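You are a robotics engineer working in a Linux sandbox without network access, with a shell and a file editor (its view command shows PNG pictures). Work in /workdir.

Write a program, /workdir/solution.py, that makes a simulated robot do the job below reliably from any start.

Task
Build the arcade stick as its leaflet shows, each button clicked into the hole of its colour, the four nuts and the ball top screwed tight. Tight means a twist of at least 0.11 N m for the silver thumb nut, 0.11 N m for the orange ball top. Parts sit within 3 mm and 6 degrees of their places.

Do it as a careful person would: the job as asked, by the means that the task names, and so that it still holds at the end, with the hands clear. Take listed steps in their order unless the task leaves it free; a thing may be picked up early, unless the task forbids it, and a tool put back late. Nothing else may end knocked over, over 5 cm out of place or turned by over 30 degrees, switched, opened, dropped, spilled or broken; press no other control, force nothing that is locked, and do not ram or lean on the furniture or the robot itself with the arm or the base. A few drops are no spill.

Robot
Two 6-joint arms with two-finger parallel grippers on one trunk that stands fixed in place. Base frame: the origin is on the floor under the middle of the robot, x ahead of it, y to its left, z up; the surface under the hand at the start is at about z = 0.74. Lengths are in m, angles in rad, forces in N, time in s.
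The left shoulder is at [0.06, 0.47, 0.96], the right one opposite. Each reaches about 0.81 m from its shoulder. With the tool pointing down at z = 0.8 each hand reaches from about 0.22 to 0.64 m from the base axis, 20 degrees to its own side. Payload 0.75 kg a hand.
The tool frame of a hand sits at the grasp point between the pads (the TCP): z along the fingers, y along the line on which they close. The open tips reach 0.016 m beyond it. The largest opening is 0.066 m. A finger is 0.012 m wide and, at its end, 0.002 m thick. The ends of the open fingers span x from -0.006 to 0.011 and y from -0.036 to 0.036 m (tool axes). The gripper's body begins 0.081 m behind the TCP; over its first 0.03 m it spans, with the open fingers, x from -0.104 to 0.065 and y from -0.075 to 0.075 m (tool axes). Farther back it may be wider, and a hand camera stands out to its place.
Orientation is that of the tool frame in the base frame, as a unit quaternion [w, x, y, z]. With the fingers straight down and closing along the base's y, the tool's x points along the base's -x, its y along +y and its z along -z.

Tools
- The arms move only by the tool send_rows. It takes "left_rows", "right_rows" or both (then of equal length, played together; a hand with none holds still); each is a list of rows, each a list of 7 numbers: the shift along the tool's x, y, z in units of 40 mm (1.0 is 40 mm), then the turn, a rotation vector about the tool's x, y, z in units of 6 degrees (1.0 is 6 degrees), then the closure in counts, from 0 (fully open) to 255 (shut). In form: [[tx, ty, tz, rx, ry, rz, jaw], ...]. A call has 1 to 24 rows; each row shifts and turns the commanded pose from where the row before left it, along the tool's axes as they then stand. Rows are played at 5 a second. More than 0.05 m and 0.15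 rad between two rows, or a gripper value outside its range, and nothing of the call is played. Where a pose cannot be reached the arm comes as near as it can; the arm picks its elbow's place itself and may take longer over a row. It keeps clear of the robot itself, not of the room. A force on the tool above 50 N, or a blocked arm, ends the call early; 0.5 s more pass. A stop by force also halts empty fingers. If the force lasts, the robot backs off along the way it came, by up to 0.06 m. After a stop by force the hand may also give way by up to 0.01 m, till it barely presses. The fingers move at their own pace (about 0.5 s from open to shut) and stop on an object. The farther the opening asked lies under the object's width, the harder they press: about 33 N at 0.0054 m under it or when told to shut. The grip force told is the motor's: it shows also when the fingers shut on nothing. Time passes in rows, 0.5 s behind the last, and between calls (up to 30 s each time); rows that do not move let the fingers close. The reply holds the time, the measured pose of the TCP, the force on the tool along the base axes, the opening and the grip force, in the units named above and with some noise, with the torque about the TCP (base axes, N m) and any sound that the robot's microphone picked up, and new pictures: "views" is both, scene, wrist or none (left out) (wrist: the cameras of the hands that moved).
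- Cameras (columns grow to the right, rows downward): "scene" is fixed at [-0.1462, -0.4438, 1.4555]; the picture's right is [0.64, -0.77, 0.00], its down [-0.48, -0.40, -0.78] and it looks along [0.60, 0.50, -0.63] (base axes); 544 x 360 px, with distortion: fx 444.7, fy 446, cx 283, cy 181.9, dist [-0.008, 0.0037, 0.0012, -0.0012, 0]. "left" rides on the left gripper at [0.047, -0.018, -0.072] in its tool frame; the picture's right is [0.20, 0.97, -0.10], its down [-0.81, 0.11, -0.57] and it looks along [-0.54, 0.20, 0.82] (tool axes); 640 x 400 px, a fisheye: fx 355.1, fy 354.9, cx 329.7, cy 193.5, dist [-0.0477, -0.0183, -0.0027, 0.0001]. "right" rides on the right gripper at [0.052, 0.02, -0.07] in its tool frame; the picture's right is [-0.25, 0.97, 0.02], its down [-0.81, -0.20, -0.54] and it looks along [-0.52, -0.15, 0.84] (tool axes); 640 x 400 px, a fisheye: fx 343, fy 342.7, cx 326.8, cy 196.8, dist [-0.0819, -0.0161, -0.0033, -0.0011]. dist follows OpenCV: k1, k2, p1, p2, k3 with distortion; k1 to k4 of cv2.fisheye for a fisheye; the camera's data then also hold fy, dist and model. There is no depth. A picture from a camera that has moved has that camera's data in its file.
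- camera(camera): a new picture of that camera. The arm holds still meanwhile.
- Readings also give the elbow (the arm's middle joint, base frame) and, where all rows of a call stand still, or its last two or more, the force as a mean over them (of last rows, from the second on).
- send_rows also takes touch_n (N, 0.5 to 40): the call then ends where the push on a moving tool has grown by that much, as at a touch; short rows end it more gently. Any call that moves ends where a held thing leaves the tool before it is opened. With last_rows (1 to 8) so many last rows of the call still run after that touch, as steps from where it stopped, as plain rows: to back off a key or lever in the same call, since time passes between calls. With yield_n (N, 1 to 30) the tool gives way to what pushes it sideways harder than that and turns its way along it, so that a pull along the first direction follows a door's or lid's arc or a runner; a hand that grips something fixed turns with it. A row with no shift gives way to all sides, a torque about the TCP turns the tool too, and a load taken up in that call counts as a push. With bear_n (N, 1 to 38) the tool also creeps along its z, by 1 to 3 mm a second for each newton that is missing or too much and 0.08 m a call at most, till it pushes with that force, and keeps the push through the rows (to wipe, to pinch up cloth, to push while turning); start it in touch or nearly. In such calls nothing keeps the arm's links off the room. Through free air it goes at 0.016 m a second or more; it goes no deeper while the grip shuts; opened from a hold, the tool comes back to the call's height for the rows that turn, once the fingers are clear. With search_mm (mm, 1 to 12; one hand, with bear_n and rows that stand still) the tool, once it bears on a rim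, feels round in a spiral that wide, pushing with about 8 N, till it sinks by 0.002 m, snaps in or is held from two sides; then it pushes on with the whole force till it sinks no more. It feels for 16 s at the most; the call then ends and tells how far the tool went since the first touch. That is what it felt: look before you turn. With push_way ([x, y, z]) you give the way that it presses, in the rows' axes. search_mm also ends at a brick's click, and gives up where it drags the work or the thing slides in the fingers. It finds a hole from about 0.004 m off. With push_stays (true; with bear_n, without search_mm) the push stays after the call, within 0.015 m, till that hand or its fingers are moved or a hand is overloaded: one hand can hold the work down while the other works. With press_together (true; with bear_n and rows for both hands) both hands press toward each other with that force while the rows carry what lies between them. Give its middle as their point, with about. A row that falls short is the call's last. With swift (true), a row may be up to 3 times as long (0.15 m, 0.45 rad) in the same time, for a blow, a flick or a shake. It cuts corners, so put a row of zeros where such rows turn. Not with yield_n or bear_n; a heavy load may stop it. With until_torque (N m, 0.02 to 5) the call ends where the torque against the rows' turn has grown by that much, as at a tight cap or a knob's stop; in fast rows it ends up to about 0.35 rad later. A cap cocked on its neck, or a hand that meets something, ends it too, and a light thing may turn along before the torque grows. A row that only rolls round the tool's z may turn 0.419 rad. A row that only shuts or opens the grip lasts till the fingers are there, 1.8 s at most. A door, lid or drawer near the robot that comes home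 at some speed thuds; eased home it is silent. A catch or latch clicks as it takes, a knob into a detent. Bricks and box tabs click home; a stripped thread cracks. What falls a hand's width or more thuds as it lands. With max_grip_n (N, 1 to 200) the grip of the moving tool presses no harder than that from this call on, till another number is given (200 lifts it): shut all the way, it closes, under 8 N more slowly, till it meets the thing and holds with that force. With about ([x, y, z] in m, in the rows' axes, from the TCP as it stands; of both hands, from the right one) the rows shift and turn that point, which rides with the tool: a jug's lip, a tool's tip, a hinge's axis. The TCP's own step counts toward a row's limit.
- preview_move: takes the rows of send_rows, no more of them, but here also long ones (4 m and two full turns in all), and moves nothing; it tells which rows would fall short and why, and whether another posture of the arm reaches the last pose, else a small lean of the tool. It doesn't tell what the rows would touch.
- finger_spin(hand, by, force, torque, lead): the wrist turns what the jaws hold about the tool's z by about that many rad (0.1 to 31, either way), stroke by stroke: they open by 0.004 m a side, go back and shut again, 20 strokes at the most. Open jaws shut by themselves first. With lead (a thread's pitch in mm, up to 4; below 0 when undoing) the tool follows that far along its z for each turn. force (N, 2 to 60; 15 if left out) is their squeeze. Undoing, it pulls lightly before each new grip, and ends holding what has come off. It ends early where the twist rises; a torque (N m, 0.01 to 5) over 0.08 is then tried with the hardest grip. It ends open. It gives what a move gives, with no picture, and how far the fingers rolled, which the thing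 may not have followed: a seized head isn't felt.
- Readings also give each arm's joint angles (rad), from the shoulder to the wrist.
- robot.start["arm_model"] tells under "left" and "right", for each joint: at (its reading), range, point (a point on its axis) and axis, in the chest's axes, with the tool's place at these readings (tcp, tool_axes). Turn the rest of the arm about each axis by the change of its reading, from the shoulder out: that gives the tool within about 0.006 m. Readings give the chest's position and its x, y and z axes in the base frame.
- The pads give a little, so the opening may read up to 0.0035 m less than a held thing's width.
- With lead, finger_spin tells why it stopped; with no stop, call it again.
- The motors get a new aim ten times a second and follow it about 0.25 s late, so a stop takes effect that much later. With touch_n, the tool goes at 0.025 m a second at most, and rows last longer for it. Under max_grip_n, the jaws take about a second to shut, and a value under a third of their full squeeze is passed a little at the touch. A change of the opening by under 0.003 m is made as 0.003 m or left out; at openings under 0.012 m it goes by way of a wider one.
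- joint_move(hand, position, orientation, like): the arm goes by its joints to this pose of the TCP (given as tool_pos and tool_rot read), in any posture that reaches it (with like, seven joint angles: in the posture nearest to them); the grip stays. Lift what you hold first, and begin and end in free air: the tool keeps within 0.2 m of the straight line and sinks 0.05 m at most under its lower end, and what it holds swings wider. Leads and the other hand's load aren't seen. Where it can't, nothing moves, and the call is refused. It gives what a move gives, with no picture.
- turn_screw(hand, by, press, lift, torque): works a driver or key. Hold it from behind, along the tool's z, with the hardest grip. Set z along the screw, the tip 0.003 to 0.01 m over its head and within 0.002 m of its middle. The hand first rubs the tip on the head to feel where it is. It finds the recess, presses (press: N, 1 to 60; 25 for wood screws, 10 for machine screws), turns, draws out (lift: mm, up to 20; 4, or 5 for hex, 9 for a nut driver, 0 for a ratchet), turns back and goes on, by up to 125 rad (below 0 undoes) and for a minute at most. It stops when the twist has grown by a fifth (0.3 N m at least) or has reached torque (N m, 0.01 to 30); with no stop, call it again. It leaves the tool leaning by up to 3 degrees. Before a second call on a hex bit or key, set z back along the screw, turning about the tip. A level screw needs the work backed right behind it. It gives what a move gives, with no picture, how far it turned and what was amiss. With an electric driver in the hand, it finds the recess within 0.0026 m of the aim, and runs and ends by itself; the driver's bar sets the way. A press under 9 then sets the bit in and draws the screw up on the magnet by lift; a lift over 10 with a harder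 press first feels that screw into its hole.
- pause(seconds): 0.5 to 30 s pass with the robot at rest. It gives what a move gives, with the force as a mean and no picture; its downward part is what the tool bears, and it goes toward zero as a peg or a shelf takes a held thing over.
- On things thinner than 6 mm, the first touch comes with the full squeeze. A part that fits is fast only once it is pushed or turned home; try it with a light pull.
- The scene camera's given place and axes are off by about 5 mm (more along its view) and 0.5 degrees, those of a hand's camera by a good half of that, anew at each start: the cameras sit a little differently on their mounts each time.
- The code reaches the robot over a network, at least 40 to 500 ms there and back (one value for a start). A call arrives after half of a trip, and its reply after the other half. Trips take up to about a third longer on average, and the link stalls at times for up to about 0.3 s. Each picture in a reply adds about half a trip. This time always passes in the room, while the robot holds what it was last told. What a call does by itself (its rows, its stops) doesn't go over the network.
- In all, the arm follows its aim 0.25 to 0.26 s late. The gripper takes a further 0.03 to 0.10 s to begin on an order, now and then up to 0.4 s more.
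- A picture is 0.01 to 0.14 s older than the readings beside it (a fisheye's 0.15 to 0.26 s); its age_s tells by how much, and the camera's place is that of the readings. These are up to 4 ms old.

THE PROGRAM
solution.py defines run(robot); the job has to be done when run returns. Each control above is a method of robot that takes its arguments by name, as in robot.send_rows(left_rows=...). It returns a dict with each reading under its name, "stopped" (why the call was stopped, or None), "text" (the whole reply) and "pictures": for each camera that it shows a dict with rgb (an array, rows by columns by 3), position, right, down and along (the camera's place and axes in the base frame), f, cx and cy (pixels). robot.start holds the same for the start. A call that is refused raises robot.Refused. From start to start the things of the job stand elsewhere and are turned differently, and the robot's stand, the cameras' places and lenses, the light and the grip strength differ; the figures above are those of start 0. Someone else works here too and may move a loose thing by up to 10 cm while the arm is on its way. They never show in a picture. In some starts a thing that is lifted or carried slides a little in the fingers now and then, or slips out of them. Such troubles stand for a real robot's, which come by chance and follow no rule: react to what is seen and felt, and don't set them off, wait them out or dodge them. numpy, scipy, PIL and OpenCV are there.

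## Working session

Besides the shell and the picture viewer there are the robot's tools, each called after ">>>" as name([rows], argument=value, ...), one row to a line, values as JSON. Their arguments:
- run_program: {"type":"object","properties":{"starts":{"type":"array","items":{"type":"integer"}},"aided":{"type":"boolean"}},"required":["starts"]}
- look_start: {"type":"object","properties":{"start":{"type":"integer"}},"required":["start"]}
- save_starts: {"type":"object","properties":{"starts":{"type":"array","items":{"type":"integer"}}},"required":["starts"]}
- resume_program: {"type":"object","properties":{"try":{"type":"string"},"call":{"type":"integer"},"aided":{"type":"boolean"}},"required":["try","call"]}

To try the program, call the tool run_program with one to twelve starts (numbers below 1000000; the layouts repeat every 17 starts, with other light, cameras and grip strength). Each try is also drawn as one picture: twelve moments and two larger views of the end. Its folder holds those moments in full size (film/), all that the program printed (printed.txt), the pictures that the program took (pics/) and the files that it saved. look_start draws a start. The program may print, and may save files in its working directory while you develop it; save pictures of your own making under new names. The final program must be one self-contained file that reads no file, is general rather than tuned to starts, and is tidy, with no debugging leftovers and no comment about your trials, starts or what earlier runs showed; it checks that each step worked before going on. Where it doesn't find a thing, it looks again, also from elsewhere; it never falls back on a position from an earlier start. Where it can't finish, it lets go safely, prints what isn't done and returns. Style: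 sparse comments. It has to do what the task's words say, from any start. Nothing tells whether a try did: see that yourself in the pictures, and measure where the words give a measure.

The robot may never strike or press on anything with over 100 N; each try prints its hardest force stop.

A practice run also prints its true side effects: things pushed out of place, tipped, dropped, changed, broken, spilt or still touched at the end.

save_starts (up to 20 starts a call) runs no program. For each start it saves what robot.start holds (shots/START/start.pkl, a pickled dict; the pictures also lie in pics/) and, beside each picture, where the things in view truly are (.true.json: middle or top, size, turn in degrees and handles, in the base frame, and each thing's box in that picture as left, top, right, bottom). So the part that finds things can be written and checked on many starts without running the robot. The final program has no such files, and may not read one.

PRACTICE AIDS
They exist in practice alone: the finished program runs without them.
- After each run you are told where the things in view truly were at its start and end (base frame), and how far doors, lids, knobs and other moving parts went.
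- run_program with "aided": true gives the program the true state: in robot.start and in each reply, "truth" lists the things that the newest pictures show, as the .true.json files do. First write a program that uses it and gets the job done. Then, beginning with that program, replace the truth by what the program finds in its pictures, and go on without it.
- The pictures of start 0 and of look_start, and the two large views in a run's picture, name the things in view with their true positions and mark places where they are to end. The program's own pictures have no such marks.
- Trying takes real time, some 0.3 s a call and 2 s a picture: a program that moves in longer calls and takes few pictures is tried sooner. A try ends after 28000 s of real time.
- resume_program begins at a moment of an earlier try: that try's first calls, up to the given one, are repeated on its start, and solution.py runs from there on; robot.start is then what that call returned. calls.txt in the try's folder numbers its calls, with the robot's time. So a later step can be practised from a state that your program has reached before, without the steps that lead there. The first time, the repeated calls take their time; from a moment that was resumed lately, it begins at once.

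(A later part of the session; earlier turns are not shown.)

```bash
cd /workdir && cat dev/lg.sh dev/sb.sh dev/cl.py dev/n.py dev/planall.sh; for r in 120 130 135 145; do echo == $r; grep -c . runs/037_start$r/log.txt; grep -n SETBACK runs/037_start$r/log.txt | cut -c1-150; cat runs/037_start$r/printed.txt | cut -c1-150 | head -40; done
```

```text
#!/bin/bash
# lg.sh run from to [extra grep -v pattern]
f=$(ls -d /workdir/runs/${1/_/_start}*|head -1)/log.txt
awk -F@ -v a=${2:-0} -v b=${3:-99999} '$1+0>=a && $1+0<=b' $f | grep -v "CHECKP\|hardest press\|[se] stops so far\|swing\|${4:-zzzz}" | sed 's/  */ /g; s/\[ /[/g; s/ \]/]/g; s/\(\.[0-9][0-9]\)[0-9]*/\1/g' | cut -c1-${W:-170}
#!/bin/bash
# sb.sh run before after [from to]: context of each setback
f=$(ls -d /workdir/runs/${1/_/_start}*|head -1)/log.txt
awk -F@ -v a=${4:-0} -v b=${5:-99999} '$1+0>=a && $1+0<=b' $f | grep -v "CHECKP\|>> send_rows stopped\| rej \|review" | uniq | grep -B${2:-5} -A${3:-2} SETBACK | sed 's/np.float64//g; s/  */ /g; s/\[ /[/g; s/ \]/]/g; s/\(\.[0-9][0-9]\)[0-9]*/\1/g; s/\.0,/,/g' | cut -c1-${W:-120}
import sys; sys.path.insert(0,'/workdir/dev')
from lib import *
run=sys.argv[1].replace('_','_start'); C=calls(run); off=int(sys.argv[4]) if len(sys.argv)>4 else 0
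for i in range(int(sys.argv[2]),int(sys.argv[3])+1):
    n,kw,r=C[i-off]; s='left' if 'left_rows' in kw or kw.get('hand')=='left' else 'right'
    if n!='camera': print(i,n,s,len(kw.get(s+'_rows',[])),r['clock'],r[s+'_tool_pos'],r[s+'_force'],r[s+'_width'],r['text'].partition('heard')[2][:20].split('\n')[0])
    else: print(i,'camera')
import sys,glob,cv2,numpy as np
ims=[]
for a in sys.argv[1:]:
    if '_' in a: d=glob.glob('/workdir/runs/'+a.replace('_','_start')+'*')[0]; continue
    ims.append(cv2.imread(f'{d}/n{int(a):03d}.jpg'))
n=1 if len(ims)==1 else 2 if len(ims)<=4 else 3; f={1:.8,2:.5,3:.4}[n]
ims=[cv2.resize(i,None,fx=f,fy=f,interpolation=3) for i in ims]
while len(ims)%n: ims.append(ims[0]*0)
cv2.imwrite('/workdir/v/a.png',np.vstack([np.hstack(ims[i:i+n]) for i in range(0,len(ims),n)]))
cd /workdir/dev; export OMP_NUM_THREADS=1
python3 plan0.py 036_116 102 103 104 105 106 107 108 109 > /tmp/p1 2>&1 & python3 plan0.py 110 111 112 113 114 115 117 118 > /tmp/p2 2>&1; wait; sort -n /tmp/p1 /tmp/p2 | cut -c1-330
== 120
448
429:847@1732 SETBACK the ball did not get tight
Setback: the ball did not get tight
== 130
549
65:144@284 SETBACK the nut is not on its thread
80:214@447 SETBACK the left arm: stopped in row 13 (left hand): the held thing left the tool; the commanded pose is now the measured one
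136:325@707 SETBACK the left arm: stopped in row 2 (left hand): the held thing left the tool; the commanded pose is now the measured one
208:451@969 SETBACK the yellow button is not where it was
249:547@1147 SETBACK the fingers missed the green button
253:551@1160 SETBACK the green button is not where it was
374:794@1626 SETBACK the sleeve does not sit in its place
391:856@1748 SETBACK the sleeve is not where it was
411:920@1878 SETBACK the sleeve is not where it was
419:966@1961 SETBACK there is no way to bring the sleeve to its place
457:1055@2140 SETBACK the sleeve did not go in
487:1107@2245 SETBACK the sleeve did not go in
517:1157@2348 SETBACK the sleeve did not go in
547:1210@2453 SETBACK the sleeve did not go in
Setback: the nut is not on its thread
Setback: the left arm: stopped in row 13 (left hand): the held thing left the tool; the commanded pose is now the measured one
Setback: the left arm: stopped in row 2 (left hand): the held thing left the tool; the commanded pose is now the measured one
Setback: the yellow button is not where it was
Setback: the fingers missed the green button
Setback: the green button is not where it was
Setback: the sleeve does not sit in its place
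Setback: the sleeve is not where it was
Setback: the sleeve is not where it was
Setback: there is no way to bring the sleeve to its place
Setback: the sleeve did not go in
Setback: the sleeve did not go in
Setback: the sleeve did not go in
Setback: the sleeve did not go in
== 135
569
44:117@246 SETBACK the case is not where it was
212:465@1005 SETBACK the left arm: stopped in row 2 (left hand): the held thing left the tool; the commanded pose is now the measured one
220:477@1028 SETBACK the left arm: stopped in row 2 (left hand): the held thing left the tool; the commanded pose is now the measured one
467:862@1790 SETBACK the ball did not get tight
483:883@1827 SETBACK the left arm: stopped in row 2 (left hand): the held thing left the tool; the commanded pose is now the measured one
514:920@1887 SETBACK the left arm: stopped in row 2 (left hand): the held thing left the tool; the commanded pose is now the measured one
521:934@1916 SETBACK the left arm: stopped in row 2 (left hand): the held thing left the tool; the commanded pose is now the measured one
530:949@1940 SETBACK the left arm: stopped in row 2 (left hand): the held thing left the tool; the commanded pose is now the measured one
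558:983@1990 SETBACK the left arm: stopped in row 2 (left hand): the held thing left the tool; the commanded pose is now the measured one
Setback: the case is not where it was
Setback: the left arm: stopped in row 2 (left hand): the held thing left the tool; the commanded pose is now the measured one
Setback: the left arm: stopped in row 2 (left hand): the held thing left the tool; the commanded pose is now the measured one
Setback: the ball did not get tight
Setback: the left arm: stopped in row 2 (left hand): the held thing left the tool; the commanded pose is now the measured one
Setback: the left arm: stopped in row 2 (left hand): the held thing left the tool; the commanded pose is now the measured one
Setback: the left arm: stopped in row 2 (left hand): the held thing left the tool; the commanded pose is now the measured one
Setback: the left arm: stopped in row 2 (left hand): the held thing left the tool; the commanded pose is now the measured one
Setback: the left arm: stopped in row 2 (left hand): the held thing left the tool; the commanded pose is now the measured one
== 145
460
95:194@420 SETBACK the nut did not go in
143:322@702 SETBACK the right arm: stopped in row 5 (right hand): the held thing left the tool; the commanded pose is now the measured one
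271:597@1332 SETBACK the red button is not where it was
425:873@1931 SETBACK the left arm: stopped in row 4 (left hand): the force on the tool passed its limit at 50 N (the readings are from after the stop)
430:885@1949 SETBACK the fingers missed the washer
434:890@1959 SETBACK the fingers did not get down to the washer
439:896@1972 SETBACK the fingers missed the washer
444:903@1986 SETBACK the fingers missed the washer
448:909@1999 SETBACK the fingers did not get down to the washer
453:916@2015 SETBACK the fingers missed the washer
458:921@2027 SETBACK the left arm: stopped in row 5 (left hand): the force on the tool passed its limit at 54 N (the readings are from after the stop)
Setback: the nut did not go in
Setback: the right arm: stopped in row 5 (right hand): the held thing left the tool; the commanded pose is now the measured one
Setback: the red button is not where it was
Setback: the left arm: stopped in row 4 (left hand): the force on the tool passed its limit at 50 N (the readings are from after the stop); the comman
Setback: the fingers missed the washer
Setback: the fingers did not get down to the washer
Setback: the fingers missed the washer
Setback: the fingers missed the washer
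Setback: the fingers did not get down to the washer
Setback: the fingers missed the washer
Setback: the left arm: stopped in row 5 (left hand): the force on the tool passed its limit at 54 N (the readings are from after the stop); the comman
```

```bash
cd /workdir && f=runs/037_start135/log.txt; sed -n '440,569p' $f | sed 's/  */ /g; s/\[ /[/g; s/ \]/]/g; s/\(\.[0-9][0-9]\)[0-9]*/\1/g' | grep -v ">>" | cut -c1-110
```

```text
833@1753 swing 36.44 0.8 [-0.15 -0.72 0.52] 9.7 0.14 [-0.07 -0.02]
834@1754 swing 36.44 1.2 [-0.4 -0.16 0.32] 8.9 0.13 [-0.07 -0.02]
835@1755 swing 36.44 1.6 [0.06 0.49 0.11] 10.0 0.1 [-0.07 -0.02]
836@1756 swing 36.44 2.0 [0.5 0.82 -0.28] 9.2 0.15 [-0.07 -0.02]
837@1757 swing 36.44 2.4 [0.55 0.98 -0.31] 9.5 0.14 [-0.07 -0.02]
838@1758 swing 36.44 2.8 [0.35 1.14 -0.03] 9.2 0.14 [-0.07 -0.02]
839@1760 swing 36.44 3.2 [0.64 1.32 0.02] 9.7 0.11 [-0.07 -0.02]
840@1761 swing 36.44 3.6 [-0.42 1.18 0.37] 9.0 0.12 [-0.07 -0.02]
841@1762 swing 36.44 4.0 [0.05 1.07 0.46] 9.3 0.14 [-0.07 -0.02]
842@1763 swing 36.44 4.4 [0.15 0.9 0.46] 9.0 0.12 [-0.07 -0.02]
843@1764 swing 36.44 4.8 [0.02 0.68 0.55] 8.9 0.1 [-0.07 -0.02]
844@1765 swing 36.44 5.2 [0.22 0.45 0.65] 9.2 0.1 [-0.07 -0.02]
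845@1766 swing 36.44 5.6 [0.12 0.08 0.7] 9.6 0.12 [-0.07 -0.02]
848@1774 swing 42.04 0.4 [-0.02 -0.09 -0.11] 9.0 0.17 [0.09 0.09]
849@1775 swing 42.04 0.8 [-0.05 0.13 0.2] 9.2 0.14 [0.09 0.09]
850@1776 swing 42.04 1.2 [-0.12 0.29 0.38] 9.7 0.11 [0.09 0.09]
851@1777 swing 42.04 1.6 [0.38 0.88 0.02] 10.0 0.17 [0.09 0.09]
852@1778 swing 42.04 2.0 [0.48 0.51 0.22] 9.7 0.15 [0.09 0.09]
853@1779 swing 42.04 2.4 [0.62 0.5 0.1] 9.6 0.17 [0.09 0.09]
854@1780 swing 42.04 2.8 [0.51 0.32 0.04] 8.9 0.26 [0.09 0.09]
855@1782 swing 42.04 3.2 [1.47 0.43 0.21] 9.3 0.23 [0.09 0.09]
856@1783 swing 42.04 3.6 [0.24 0.11 -0.04] 8.7 0.19 [0.09 0.09]
857@1784 swing 42.04 4.0 [0.33 -0.1 -0.02] 9.5 0.25 [0.09 0.09]
858@1785 swing 42.04 4.4 [1.02 0. -0.04] 9.7 0.24 [0.09 0.09]
859@1786 swing 42.04 4.8 [1.02 -0.27 -0.15] 10.5 0.19 [0.09 0.09]
860@1788 swing 42.04 5.2 [1.36 0.03 -0.25] 9.4 0.27 [0.09 0.09]
861@1789 swing 42.04 5.6 [0.36 0.34 -0.36] 9.3 0.21 [0.09 0.09]
862@1790 SETBACK the ball did not get tight
863@1792 CHECKPOINT 3417
863@1792 STROKES left 0.0 5.65
871@1812 swing 47.64 0.4 [-1.43 -0.16 -0.13] 10.2 0.28 [-0.03 -0.03]
872@1813 swing 47.64 0.8 [-1.06 -0.12 -0.44] 10.0 0.28 [-0.03 -0.03]
873@1814 swing 47.64 1.2 [-0.07 -0.27 -0.2] 10.3 0.24 [-0.03 -0.03]
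874@1815 swing 47.64 1.6 [-0.4 -0.07 -0.23] 9.8 0.27 [-0.03 -0.03]
875@1816 swing 47.64 2.0 [0.18 -0.12 -0.42] 10.0 0.24 [-0.03 -0.03]
876@1818 swing 47.64 2.4 [-0.56 0.07 -0.29] 9.5 0.28 [-0.03 -0.03]
877@1819 swing 47.64 2.8 [-0.37 0.13 -0.21] 10.3 0.22 [-0.03 -0.03]
878@1820 swing 47.64 3.2 [-0.36 0.23 -0.12] 9.8 0.23 [-0.03 -0.03]
879@1821 swing 47.64 3.6 [1.56 0.31 -0.19] 10.3 0.23 [-0.03 -0.03]
880@1822 swing 47.64 4.0 [3.16 0.02 -0.11] 9.5 0.3 [-0.03 -0.03]
881@1824 swing 47.64 4.4 [4.63 0.37 -0.45] 9.8 0.09 [-0.03 -0.03]
882@1825 swing 47.64 4.8 [6.79 -1.6 -0.8] 9.6 0.13 [-0.03 -0.03]
883@1827 SETBACK the left arm: stopped in row 2 (left hand): the held thing left the tool; the commanded pose 
884@1829 CHECKPOINT 3548
884@1829 STROKES left 0.0 5.65
891@1847 swing 47.64 0.4 [0.12 0.37 0.09] 9.5 0.29 [0.4 0.44]
892@1848 swing 47.64 0.8 [0.51 0.16 0.13] 10.0 0.24 [0.4 0.44]
893@1849 swing 47.64 1.2 [-0.12 0.31 -0.01] 9.6 0.19 [0.4 0.44]
894@1850 swing 47.64 1.6 [0.13 -0.03 0.2] 10.0 0.22 [0.4 0.44]
895@1851 swing 47.64 2.0 [-0.05 -0.04 0.61] 10.3 0.26 [0.4 0.44]
896@1853 swing 47.64 2.4 [1.98 0.15 0.28] 10.0 0.2 [0.4 0.44]
897@1854 swing 47.64 2.8 [0.78 -0.06 0.6] 10.0 0.28 [0.4 0.44]
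898@1855 swing 47.64 3.2 [0.57 -0.07 0.59] 9.4 0.26 [0.4 0.44]
899@1856 swing 47.64 3.6 [0.07 -0.14 0.53] 10.2 0.21 [0.4 0.44]
900@1857 swing 47.64 4.0 [0.82 -0.87 0.3] 9.8 0.19 [0.4 0.44]
901@1858 swing 47.64 4.4 [0.76 -0.26 0.32] 10.2 0.25 [0.4 0.44]
902@1860 swing 47.64 4.8 [1.67 -0.79 0.11] 10.0 0.24 [0.4 0.44]
903@1861 swing 47.64 5.2 [1.33 -1.13 -0.31] 7.8 0.16 [0.4 0.44]
904@1862 swing 47.64 5.6 [0.95 -0.33 -0.66] 9.0 0.19 [0.4 0.44]
907@1870 swing 53.24 0.4 [0.37 0.11 0.53] 9.3 0.26 [0.19 0.5]
908@1871 swing 53.24 0.8 [-0.53 0.21 0.58] 9.5 0.29 [0.19 0.5]
909@1872 swing 53.24 1.2 [0. 0.18 0.91] 9.0 0.26 [0.19 0.5]
910@1873 swing 53.24 1.6 [0.19 0.59 0.85] 9.3 0.25 [0.19 0.5]
911@1874 swing 53.24 2.0 [0.64 0.6 0.77] 9.2 0.25 [0.19 0.5]
912@1876 swing 53.24 2.4 [0.93 0.34 -0.06] 9.1 0.23 [0.19 0.5]
913@1877 swing 53.24 2.8 [0.17 -0.22 0.15] 10.0 0.26 [0.19 0.5]
914@1878 swing 53.24 3.2 [0.81 -0.36 0.04] 9.3 0.29 [0.19 0.5]
915@1879 swing 53.24 3.6 [0.58 -0.51 0.37] 9.3 0.25 [0.19 0.5]
916@1880 swing 53.24 4.0 [2.73 -0.3 0.82] 9.1 0.22 [0.19 0.5]
917@1882 swing 53.24 4.4 [4.12 -0.67 0.57] 8.6 0.15 [0.19 0.5]
918@1884 swing 53.24 4.8 [4.83 -0.77 -0.96] 8.8 0.05 [0.19 0.5]
919@1885 swing 53.24 5.2 [6.34 -2.98 -1.66] 9.8 0.17 [0.19 0.5]
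920@1887 SETBACK the left arm: stopped in row 2 (left hand): the held thing left the tool; the commanded pose 
921@1889 CHECKPOINT 3790
921@1889 STROKES left 0.0 5.65
931@1910 swing 53.24 0.4 [1.16 0.63 0.04] 9.0 0.2 [-0.27 -0.29]
932@1912 swing 53.24 0.8 [2.37 1.96 -0.13] 9.3 0.1 [-0.27 -0.29]
933@1914 swing 53.24 1.2 [7.18 1.56 -0.81] 9.1 0.22 [-0.27 -0.29]
934@1916 SETBACK the left arm: stopped in row 2 (left hand): the held thing left the tool; the commanded pose 
935@1917 CHECKPOINT 3856
935@1917 STROKES left 0.0 5.65
944@1932 swing 53.24 0.4 [0.6 1.03 0.13] 9.3 0.26 [-0.08 -0.08]
945@1934 swing 53.24 0.8 [1.5 1.77 0.1] 9.7 0.28 [-0.08 -0.08]
946@1935 swing 53.24 1.2 [2.77 0.84 0.01] 9.3 0.21 [-0.08 -0.08]
947@1936 swing 53.24 1.6 [6.22 -1.18 -0.59] 9.4 0.1 [-0.08 -0.08]
948@1938 swing 53.24 2.0 [9.49 -0.63 0.96] 9.6 0.25 [-0.08 -0.08]
949@1940 SETBACK the left arm: stopped in row 2 (left hand): the held thing left the tool; the commanded pose 
950@1942 CHECKPOINT 3933
950@1942 STROKES left 0.0 5.65
957@1955 swing 53.24 0.4 [-1.12 -1.45 -0.2] 9.6 0.27 [2.33 2.6]
958@1956 swing 53.24 0.8 [-2.14 -1. 0.06] 10.0 0.29 [2.33 2.6]
959@1957 swing 53.24 1.2 [-1.57 -0.72 -0.05] 9.2 0.27 [2.33 2.6]
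960@1958 swing 53.24 1.6 [-0.9 0.59 0.18] 9.4 0.28 [2.33 2.6]
961@1959 swing 53.24 2.0 [-0.01 1.27 0.44] 8.9 0.28 [2.33 2.6]
962@1961 swing 53.24 2.4 [0.53 0.61 0.88] 8.7 0.25 [2.33 2.6]
963@1962 swing 53.24 2.8 [1.82 0.65 0.84] 10.0 0.25 [2.33 2.6]
964@1963 swing 53.24 3.2 [1.3 0.64 0.68] 9.8 0.26 [2.33 2.6]
965@1964 swing 53.24 3.6 [2.07 0.64 0.78] 10.0 0.27 [2.33 2.6]
966@1965 swing 53.24 4.0 [1.36 -0.16 0.8] 9.8 0.25 [2.33 2.6]
967@1966 swing 53.24 4.4 [0.54 0.43 1.03] 10.4 0.24 [2.33 2.6]
968@1967 swing 53.24 4.8 [0.69 0.33 1.47] 10.1 0.21 [2.33 2.6]
969@1968 swing 53.24 5.2 [-1.19 -0.79 2.65] 9.3 0.16 [2.33 2.6]
970@1970 swing 53.24 5.6 [-2.12 -0.49 2.99] 9.3 0.23 [2.33 2.6]
973@1977 swing 58.84 0.4 [-1.08 -0.86 0.21] 9.1 0.33 [3.56 4.46]
974@1978 swing 58.84 0.5 [-1.53 -0.94 0.42] 9.9 0.19 [3.56 4.46]
975@1979 swing 58.84 0.9 [-2.36 -1.2 0.11] 10.6 0.23 [3.56 4.46]
976@1980 swing 58.84 1.3 [-2.3 -1.08 0.05] 10.5 0.22 [3.56 4.46]
977@1981 swing 58.84 1.7 [-0.97 -0.41 0.06] 11.0 0.22 [3.56 4.46]
978@1983 swing 58.84 2.1 [0.72 -0.8 0.01] 9.9 0.18 [3.56 4.46]
979@1984 swing 58.84 2.5 [-0.01 -1.59 0.36] 9.7 0.27 [3.56 4.46]
980@1985 swing 58.84 2.9 [2.15 -1.48 0.64] 10.2 0.2 [3.56 4.46]
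981@1987 swing 58.84 3.3 [1.18 -1.33 0.44] 9.1 0.18 [3.56 4.46]
982@1988 swing 58.84 3.7 [3.54 0.49 0.4] 9.0 0.14 [3.56 4.46]
983@1990 SETBACK the left arm: stopped in row 2 (left hand): the held thing left the tool; the commanded pose 
984@1992 CHECKPOINT 4147
984@1992 STROKES left 0.0 5.65
991@2008 swing 58.84 0.4 [-1.87 -0.98 -0.27] 9.4 0.27 [0.03 0.03]
992@2009 swing 58.84 0.8 [-3.34 -1.38 -0.37] 9.5 0.28 [0.03 0.03]
993@2010 swing 58.84 1.2 [-3.67 -1.61 -0.19] 9.8 0.23 [0.03 0.03]
994@2011 swing 58.84 1.6 [-2.36 0.44 -0.11] 9.6 0.25 [0.03 0.03]
995@2012 swing 58.84 2.0 [-0.04 -0.27 -0.03] 9.6 0.3 [0.03 0.03]
996@2013 swing 58.84 2.4 [0.36 -1.3 0.28] 9.8 0.28 [0.03 0.03]
997@2014 swing 58.84 2.8 [0.2 -0.94 0.88] 9.4 0.3 [0.03 0.03]
1000@2018 #103 work panel 0.76/0.24 [0.28 -1.32 0.43] [-0.1 0. -1.4]
1002@2024 END [] 4222
```

```bash
cd /workdir && f=runs/037_start120/log.txt; sed -n '398,448p' $f | sed 's/  */ /g; s/\[ /[/g; s/ \]/]/g; s/\(\.[0-9][0-9]\)[0-9]*/\1/g' | grep -v ">>" | cut -c1-110; ls runs/037_start120 | head -20; cat runs/037_start120/result.txt 2>/dev/null | head -60
```

```text
804@1662 swing 35.60 0.83 [1.08 0.68 -0.2] 7.2 0.07 [1.09 -6.47]
807@1668 swing 36.44 0.4 [-0.22 0.51 0.6] 9.2 0.17 [1.54 -6.02]
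808@1669 swing 36.44 0.8 [0.55 0.45 0.32] 9.3 0.09 [1.54 -6.02]
809@1671 swing 36.44 1.2 [0.84 -0.84 -0.19] 8.5 0.04 [1.54 -6.02]
810@1672 swing 36.44 1.6 [0.1 -1.92 -0.01] 9.0 0.12 [1.54 -6.02]
811@1673 swing 36.44 1.78 [-1.23 -2.16 0.29] 9.2 0.11 [1.54 -6.02]
814@1679 swing 38.22 0.4 [0.85 1.88 -0.42] 9.4 0.1 [-0.48 -6.7]
815@1681 swing 38.22 0.8 [2.18 2.03 -1.14] 9.1 0.04 [-0.48 -6.7]
816@1682 swing 38.22 1.2 [3.43 1.41 -1.53] 9.0 -0.03 [-0.48 -6.7]
817@1684 swing 38.22 1.6 [2.4 0.72 -1.16] 9.1 0.06 [-0.48 -6.7]
818@1685 swing 38.22 1.78 [2.11 1.05 -1.41] 8.5 0.12 [-0.48 -6.7]
821@1691 swing 40.00 0.4 [0.57 0.97 -0.13] 10.0 0.15 [0.49 -6.24]
822@1692 swing 40.00 0.8 [1.55 0.97 -0.56] 9.5 0.06 [0.49 -6.24]
823@1694 swing 40.00 1.2 [2.57 -0.24 -1.1] 9.2 0.08 [0.49 -6.24]
824@1695 swing 40.00 1.6 [1.28 -0.1 -0.58] 9.3 0.13 [0.49 -6.24]
825@1696 swing 40.00 1.78 [1.04 -0.64 -0.74] 9.5 0.11 [0.49 -6.24]
828@1702 swing 41.78 0.4 [-0.19 1.62 -0.08] 9.2 0.12 [-0.2 -5.82]
829@1703 swing 41.78 0.8 [0.91 2.64 -0.65] 9.1 0.08 [-0.2 -5.82]
830@1705 swing 41.78 1.2 [3.26 1.78 -1.56] 9.1 0.11 [-0.2 -5.82]
831@1706 swing 41.78 1.6 [2.2 0.97 -1.18] 9.2 0.12 [-0.2 -5.82]
832@1707 swing 41.78 1.78 [2.07 0.91 -1.57] 9.6 0.14 [-0.2 -5.82]
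835@1713 swing 43.56 0.4 [1.08 1.41 -0.22] 9.5 0.19 [0.7 -5.73]
836@1715 swing 43.56 0.8 [2.27 4.03 0.01] 10.1 0.16 [0.7 -5.73]
837@1716 swing 43.56 1.2 [4.16 3.49 -1.04] 10.1 0.16 [0.7 -5.73]
838@1718 swing 43.56 1.6 [5.13 2.03 -1.28] 10.1 0.21 [0.7 -5.73]
839@1719 swing 43.56 1.78 [4.38 1.51 -0.9] 10.4 0.34 [0.7 -5.73]
842@1724 swing 45.34 0.1 [-0.44 1.31 1.04] 9.6 0.15 [2. -4.37]
843@1726 swing 45.34 0.5 [0.81 4.35 2.12] 9.0 0.25 [2. -4.37]
844@1728 swing 45.34 0.9 [2.65 3.46 1.5] 8.4 0.19 [2. -4.37]
845@1729 swing 45.34 1.3 [3.84 1.43 0.52] 9.1 0.23 [2. -4.37]
846@1730 swing 45.34 1.7 [3.3 -0.1 0.54] 9.2 0.25 [2. -4.37]
847@1732 SETBACK the ball did not get tight
848@1734 CHECKPOINT 3952
848@1734 STROKES left 32.0 1.78
855@1748 swing 47.04 0.4 [-0.57 1.31 1.39] 8.6 0.21 [-0.51 2.34]
856@1750 swing 47.04 0.8 [-0.05 2.29 1.56] 8.8 0.12 [-0.51 2.34]
857@1751 swing 47.04 1.2 [1.34 1.83 -0.15] 9.4 0.13 [-0.51 2.34]
858@1753 swing 47.04 1.6 [-0.45 0.06 0.55] 9.3 0.14 [-0.51 2.34]
859@1754 swing 47.04 1.78 [-1.43 -1.37 1.16] 9.9 0.24 [-0.51 2.34]
862@1760 swing 48.82 0.4 [-1.53 1.84 0.78] 9.9 0.19 [-1.58 0.9]
863@1762 swing 48.82 0.8 [-0.12 3.23 -0.04] 10.0 0.18 [-1.58 0.9]
864@1763 swing 48.82 1.2 [0.77 2.26 -0.92] 9.2 0.17 [-1.58 0.9]
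865@1764 swing 48.82 1.6 [0.47 0.81 -1.51] 8.5 0.2 [-1.58 0.9]
866@1766 swing 48.82 1.78 [-0.58 0.45 -0.42] 9.3 0.21 [-1.58 0.9]
869@1772 swing 50.60 0.4 [-1.6 2.66 1.62] 9.4 0.21 [-1.16 1.29]
870@1773 swing 50.60 0.8 [-0.15 3.02 1.36] 9.5 0.21 [-1.16 1.29]
871@1774 swing 50.60 1.2 [2.61 2.86 -0.29] 9.7 0.21 [-1.16 1.29]
872@1776 swing 50.60 1.6 [2.91 2.17 -0.93] 9.2 0.21 [-1.16 1.29]
873@1777 swing 50.60 1.78 [2.33 1.84 -0.62] 9.7 0.32 [-1.16 1.29]
876@1781 #94 work panel 0.81/0.27 [-1.31 3.15 1.16] [0.1 0.2 -0.3]
878@1788 END [] 4135
calls.pkl
calls.txt
film
film.png
log.txt
n001.jpg
n002.jpg
n003.jpg
n004.jpg
n005.jpg
n006.jpg
n007.jpg
n008.jpg
n009.jpg
n010.jpg
n011.jpg
n012.jpg
n013.jpg
n014.jpg
n015.jpg
```

```bash
cd /workdir && export OMP_NUM_THREADS=1; W=150 dev/lg.sh 037_145 860 892; python3 dev/cl.py 037_145 864 890
```

```text
860@1906 at [-0.15 -1.48 0.66]
861@1912 at [-1.63 1.51 -4.76]
862@1913 at [-0.63 0.62 -16.73]
862@1913 at [-0.63 0.62 -16.73]
865@1917 #97 work panel 0.72/0.28 [0.12 -0.11 0.22] [0. 0.1 -0.1]
865@1917 #98 inspect sleeve 0.59/0.48 [-0.01 0.72 0.91] [-0.1 0.2 -0.]
865@1917 LEG washer left 8 True [408.51 104.19 751.78] [559.36 166.25 798.13] 1.17
867@1921 #99 refind washer 0.64/1.00 [0.53 -0.12 0.51] [0. -0. 1.] 0.63
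870@1927 gripped washer 32.0 34.45 [0.03 -0.05 0.35]
872@1928 #100 hold washer 0.75/0.81 [-0.15 0.63 0.7] [-1.5 -1.3 -0.7] 0.64 0.75
873@1931 >> send_rows stopped in row 4 (left hand): the force on the tool passed its limit at 50 N (the readings are from after the stop); the command
873@1931 SETBACK the left arm: stopped in row 4 (left hand): the force on the tool passed its limit at 50 N (the readings are from after the stop); th
880@1941 LEG washer left 8 True [405.82 102.65 752.29] [559.36 166.25 798.13] 1.17
882@1943 #101 refind washer 0.49/1.00 [-8.91 7.42 -0.32] [0. 0.1 -2.9] 0.48
885@1949 gripped washer 0.0 34.45 [1.85 1.14 2.16]
885@1949 SETBACK the fingers missed the washer
886@1950 LEG washer left 8 True [396.91 110.07 751.97] [559.36 166.25 798.13] 1.35
888@1954 #102 refind washer 0.64/1.00 [2.22 0.64 -0.69] [0.1 0. 12.2] 0.63
890@1959 SETBACK the fingers did not get down to the washer
891@1961 LEG washer left 8 True [399.13 110.7 751.28] [559.36 166.25 798.13] 1.56
864 send_rows left 5 1916.8 [0.5705, 0.1573, 0.8618] [0.4, -2.1, 3.5] 0.066 
865 camera
866 send_rows left 11 1920.7 [0.4234, 0.0872, 0.8069] [-0.7, 1.4, 1.9] 0.0481 
867 camera
868 send_rows left 7 1923.7 [0.4131, 0.0976, 0.7726] [-1.9, 2.3, 1.7] 0.0481 
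869 send_rows left 3 1925.0 [0.4125, 0.0954, 0.7669] [-0.4, 1.7, 2.8] 0.0481 
870 send_rows left 1 1926.7 [0.412, 0.0959, 0.7661] [-1.5, 2.5, 2.8] 0.032 
871 send_rows left 4 1928.3 [0.4076, 0.1027, 0.7666] [18.4, -20.1, -32.5] 0.032 
872 camera
873 send_rows left 12 1930.6 [0.3961, 0.1201, 0.7659] [1.6, -0.4, 2.8] 0.0322 
874 send_rows left 4 1932.1 [0.3899, 0.1304, 0.7673] [18.6, -17.6, -37.6] 0.0322 
875 send_rows left 2 1933.3 [0.3901, 0.1303, 0.7692] [9.1, -7.9, -24.4] 0.0322 
876 joint_move left 0 1934.3 [0.3895, 0.1303, 0.7672] [6.4, -7.9, -16.1] 0.0322 
877 send_rows left 6 1936.3 [0.4102, 0.0972, 0.7768] [-1.1, 1.2, -3.1] 0.0309 
878 send_rows left 2 1937.4 [0.4107, 0.0945, 0.7718] [-10.1, 8.4, 8.8] 0.0309 
879 send_rows left 4 1939.0 [0.409, 0.0939, 0.7678] [-7.7, 3.8, 13.5] 0.0309 
880 send_rows left 5 1941.1 [0.4082, 0.095, 0.7948] [-0.1, -0.5, -5.6] 0.0398 
881 send_rows left 5 1943.0 [0.4193, 0.0891, 0.8027] [-7.1, 4.9, 3.8] 0.0478 
882 camera
883 send_rows left 8 1946.1 [0.4025, 0.1004, 0.774] [0.4, 0.1, 3.3] 0.0478 
884 send_rows left 3 1947.5 [0.4005, 0.1024, 0.7661] [-0.4, 1.0, 3.0] 0.0478 
885 send_rows left 1 1948.6 [0.3996, 0.1038, 0.7637] [-1.8, 2.4, 1.1] 0.0 
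886 send_rows left 5 1950.4 [0.3996, 0.1047, 0.796] [0.1, -1.6, -4.8] 0.0 
887 send_rows left 13 1954.1 [0.3983, 0.0899, 0.8025] [-6.2, 6.1, 2.0] 0.0481 
888 camera
889 send_rows left 8 1957.3 [0.4049, 0.1031, 0.7844] [-5.5, 5.5, 21.2] 0.0465 
890 send_rows left 4 1958.8 [0.4056, 0.1028, 0.7844] [-14.8, 15.6, 34.6] 0.0455 
```

```bash
cd /workdir && python3 dev/n.py 037_145 99 101 102 103
```

```text
(no output)
```

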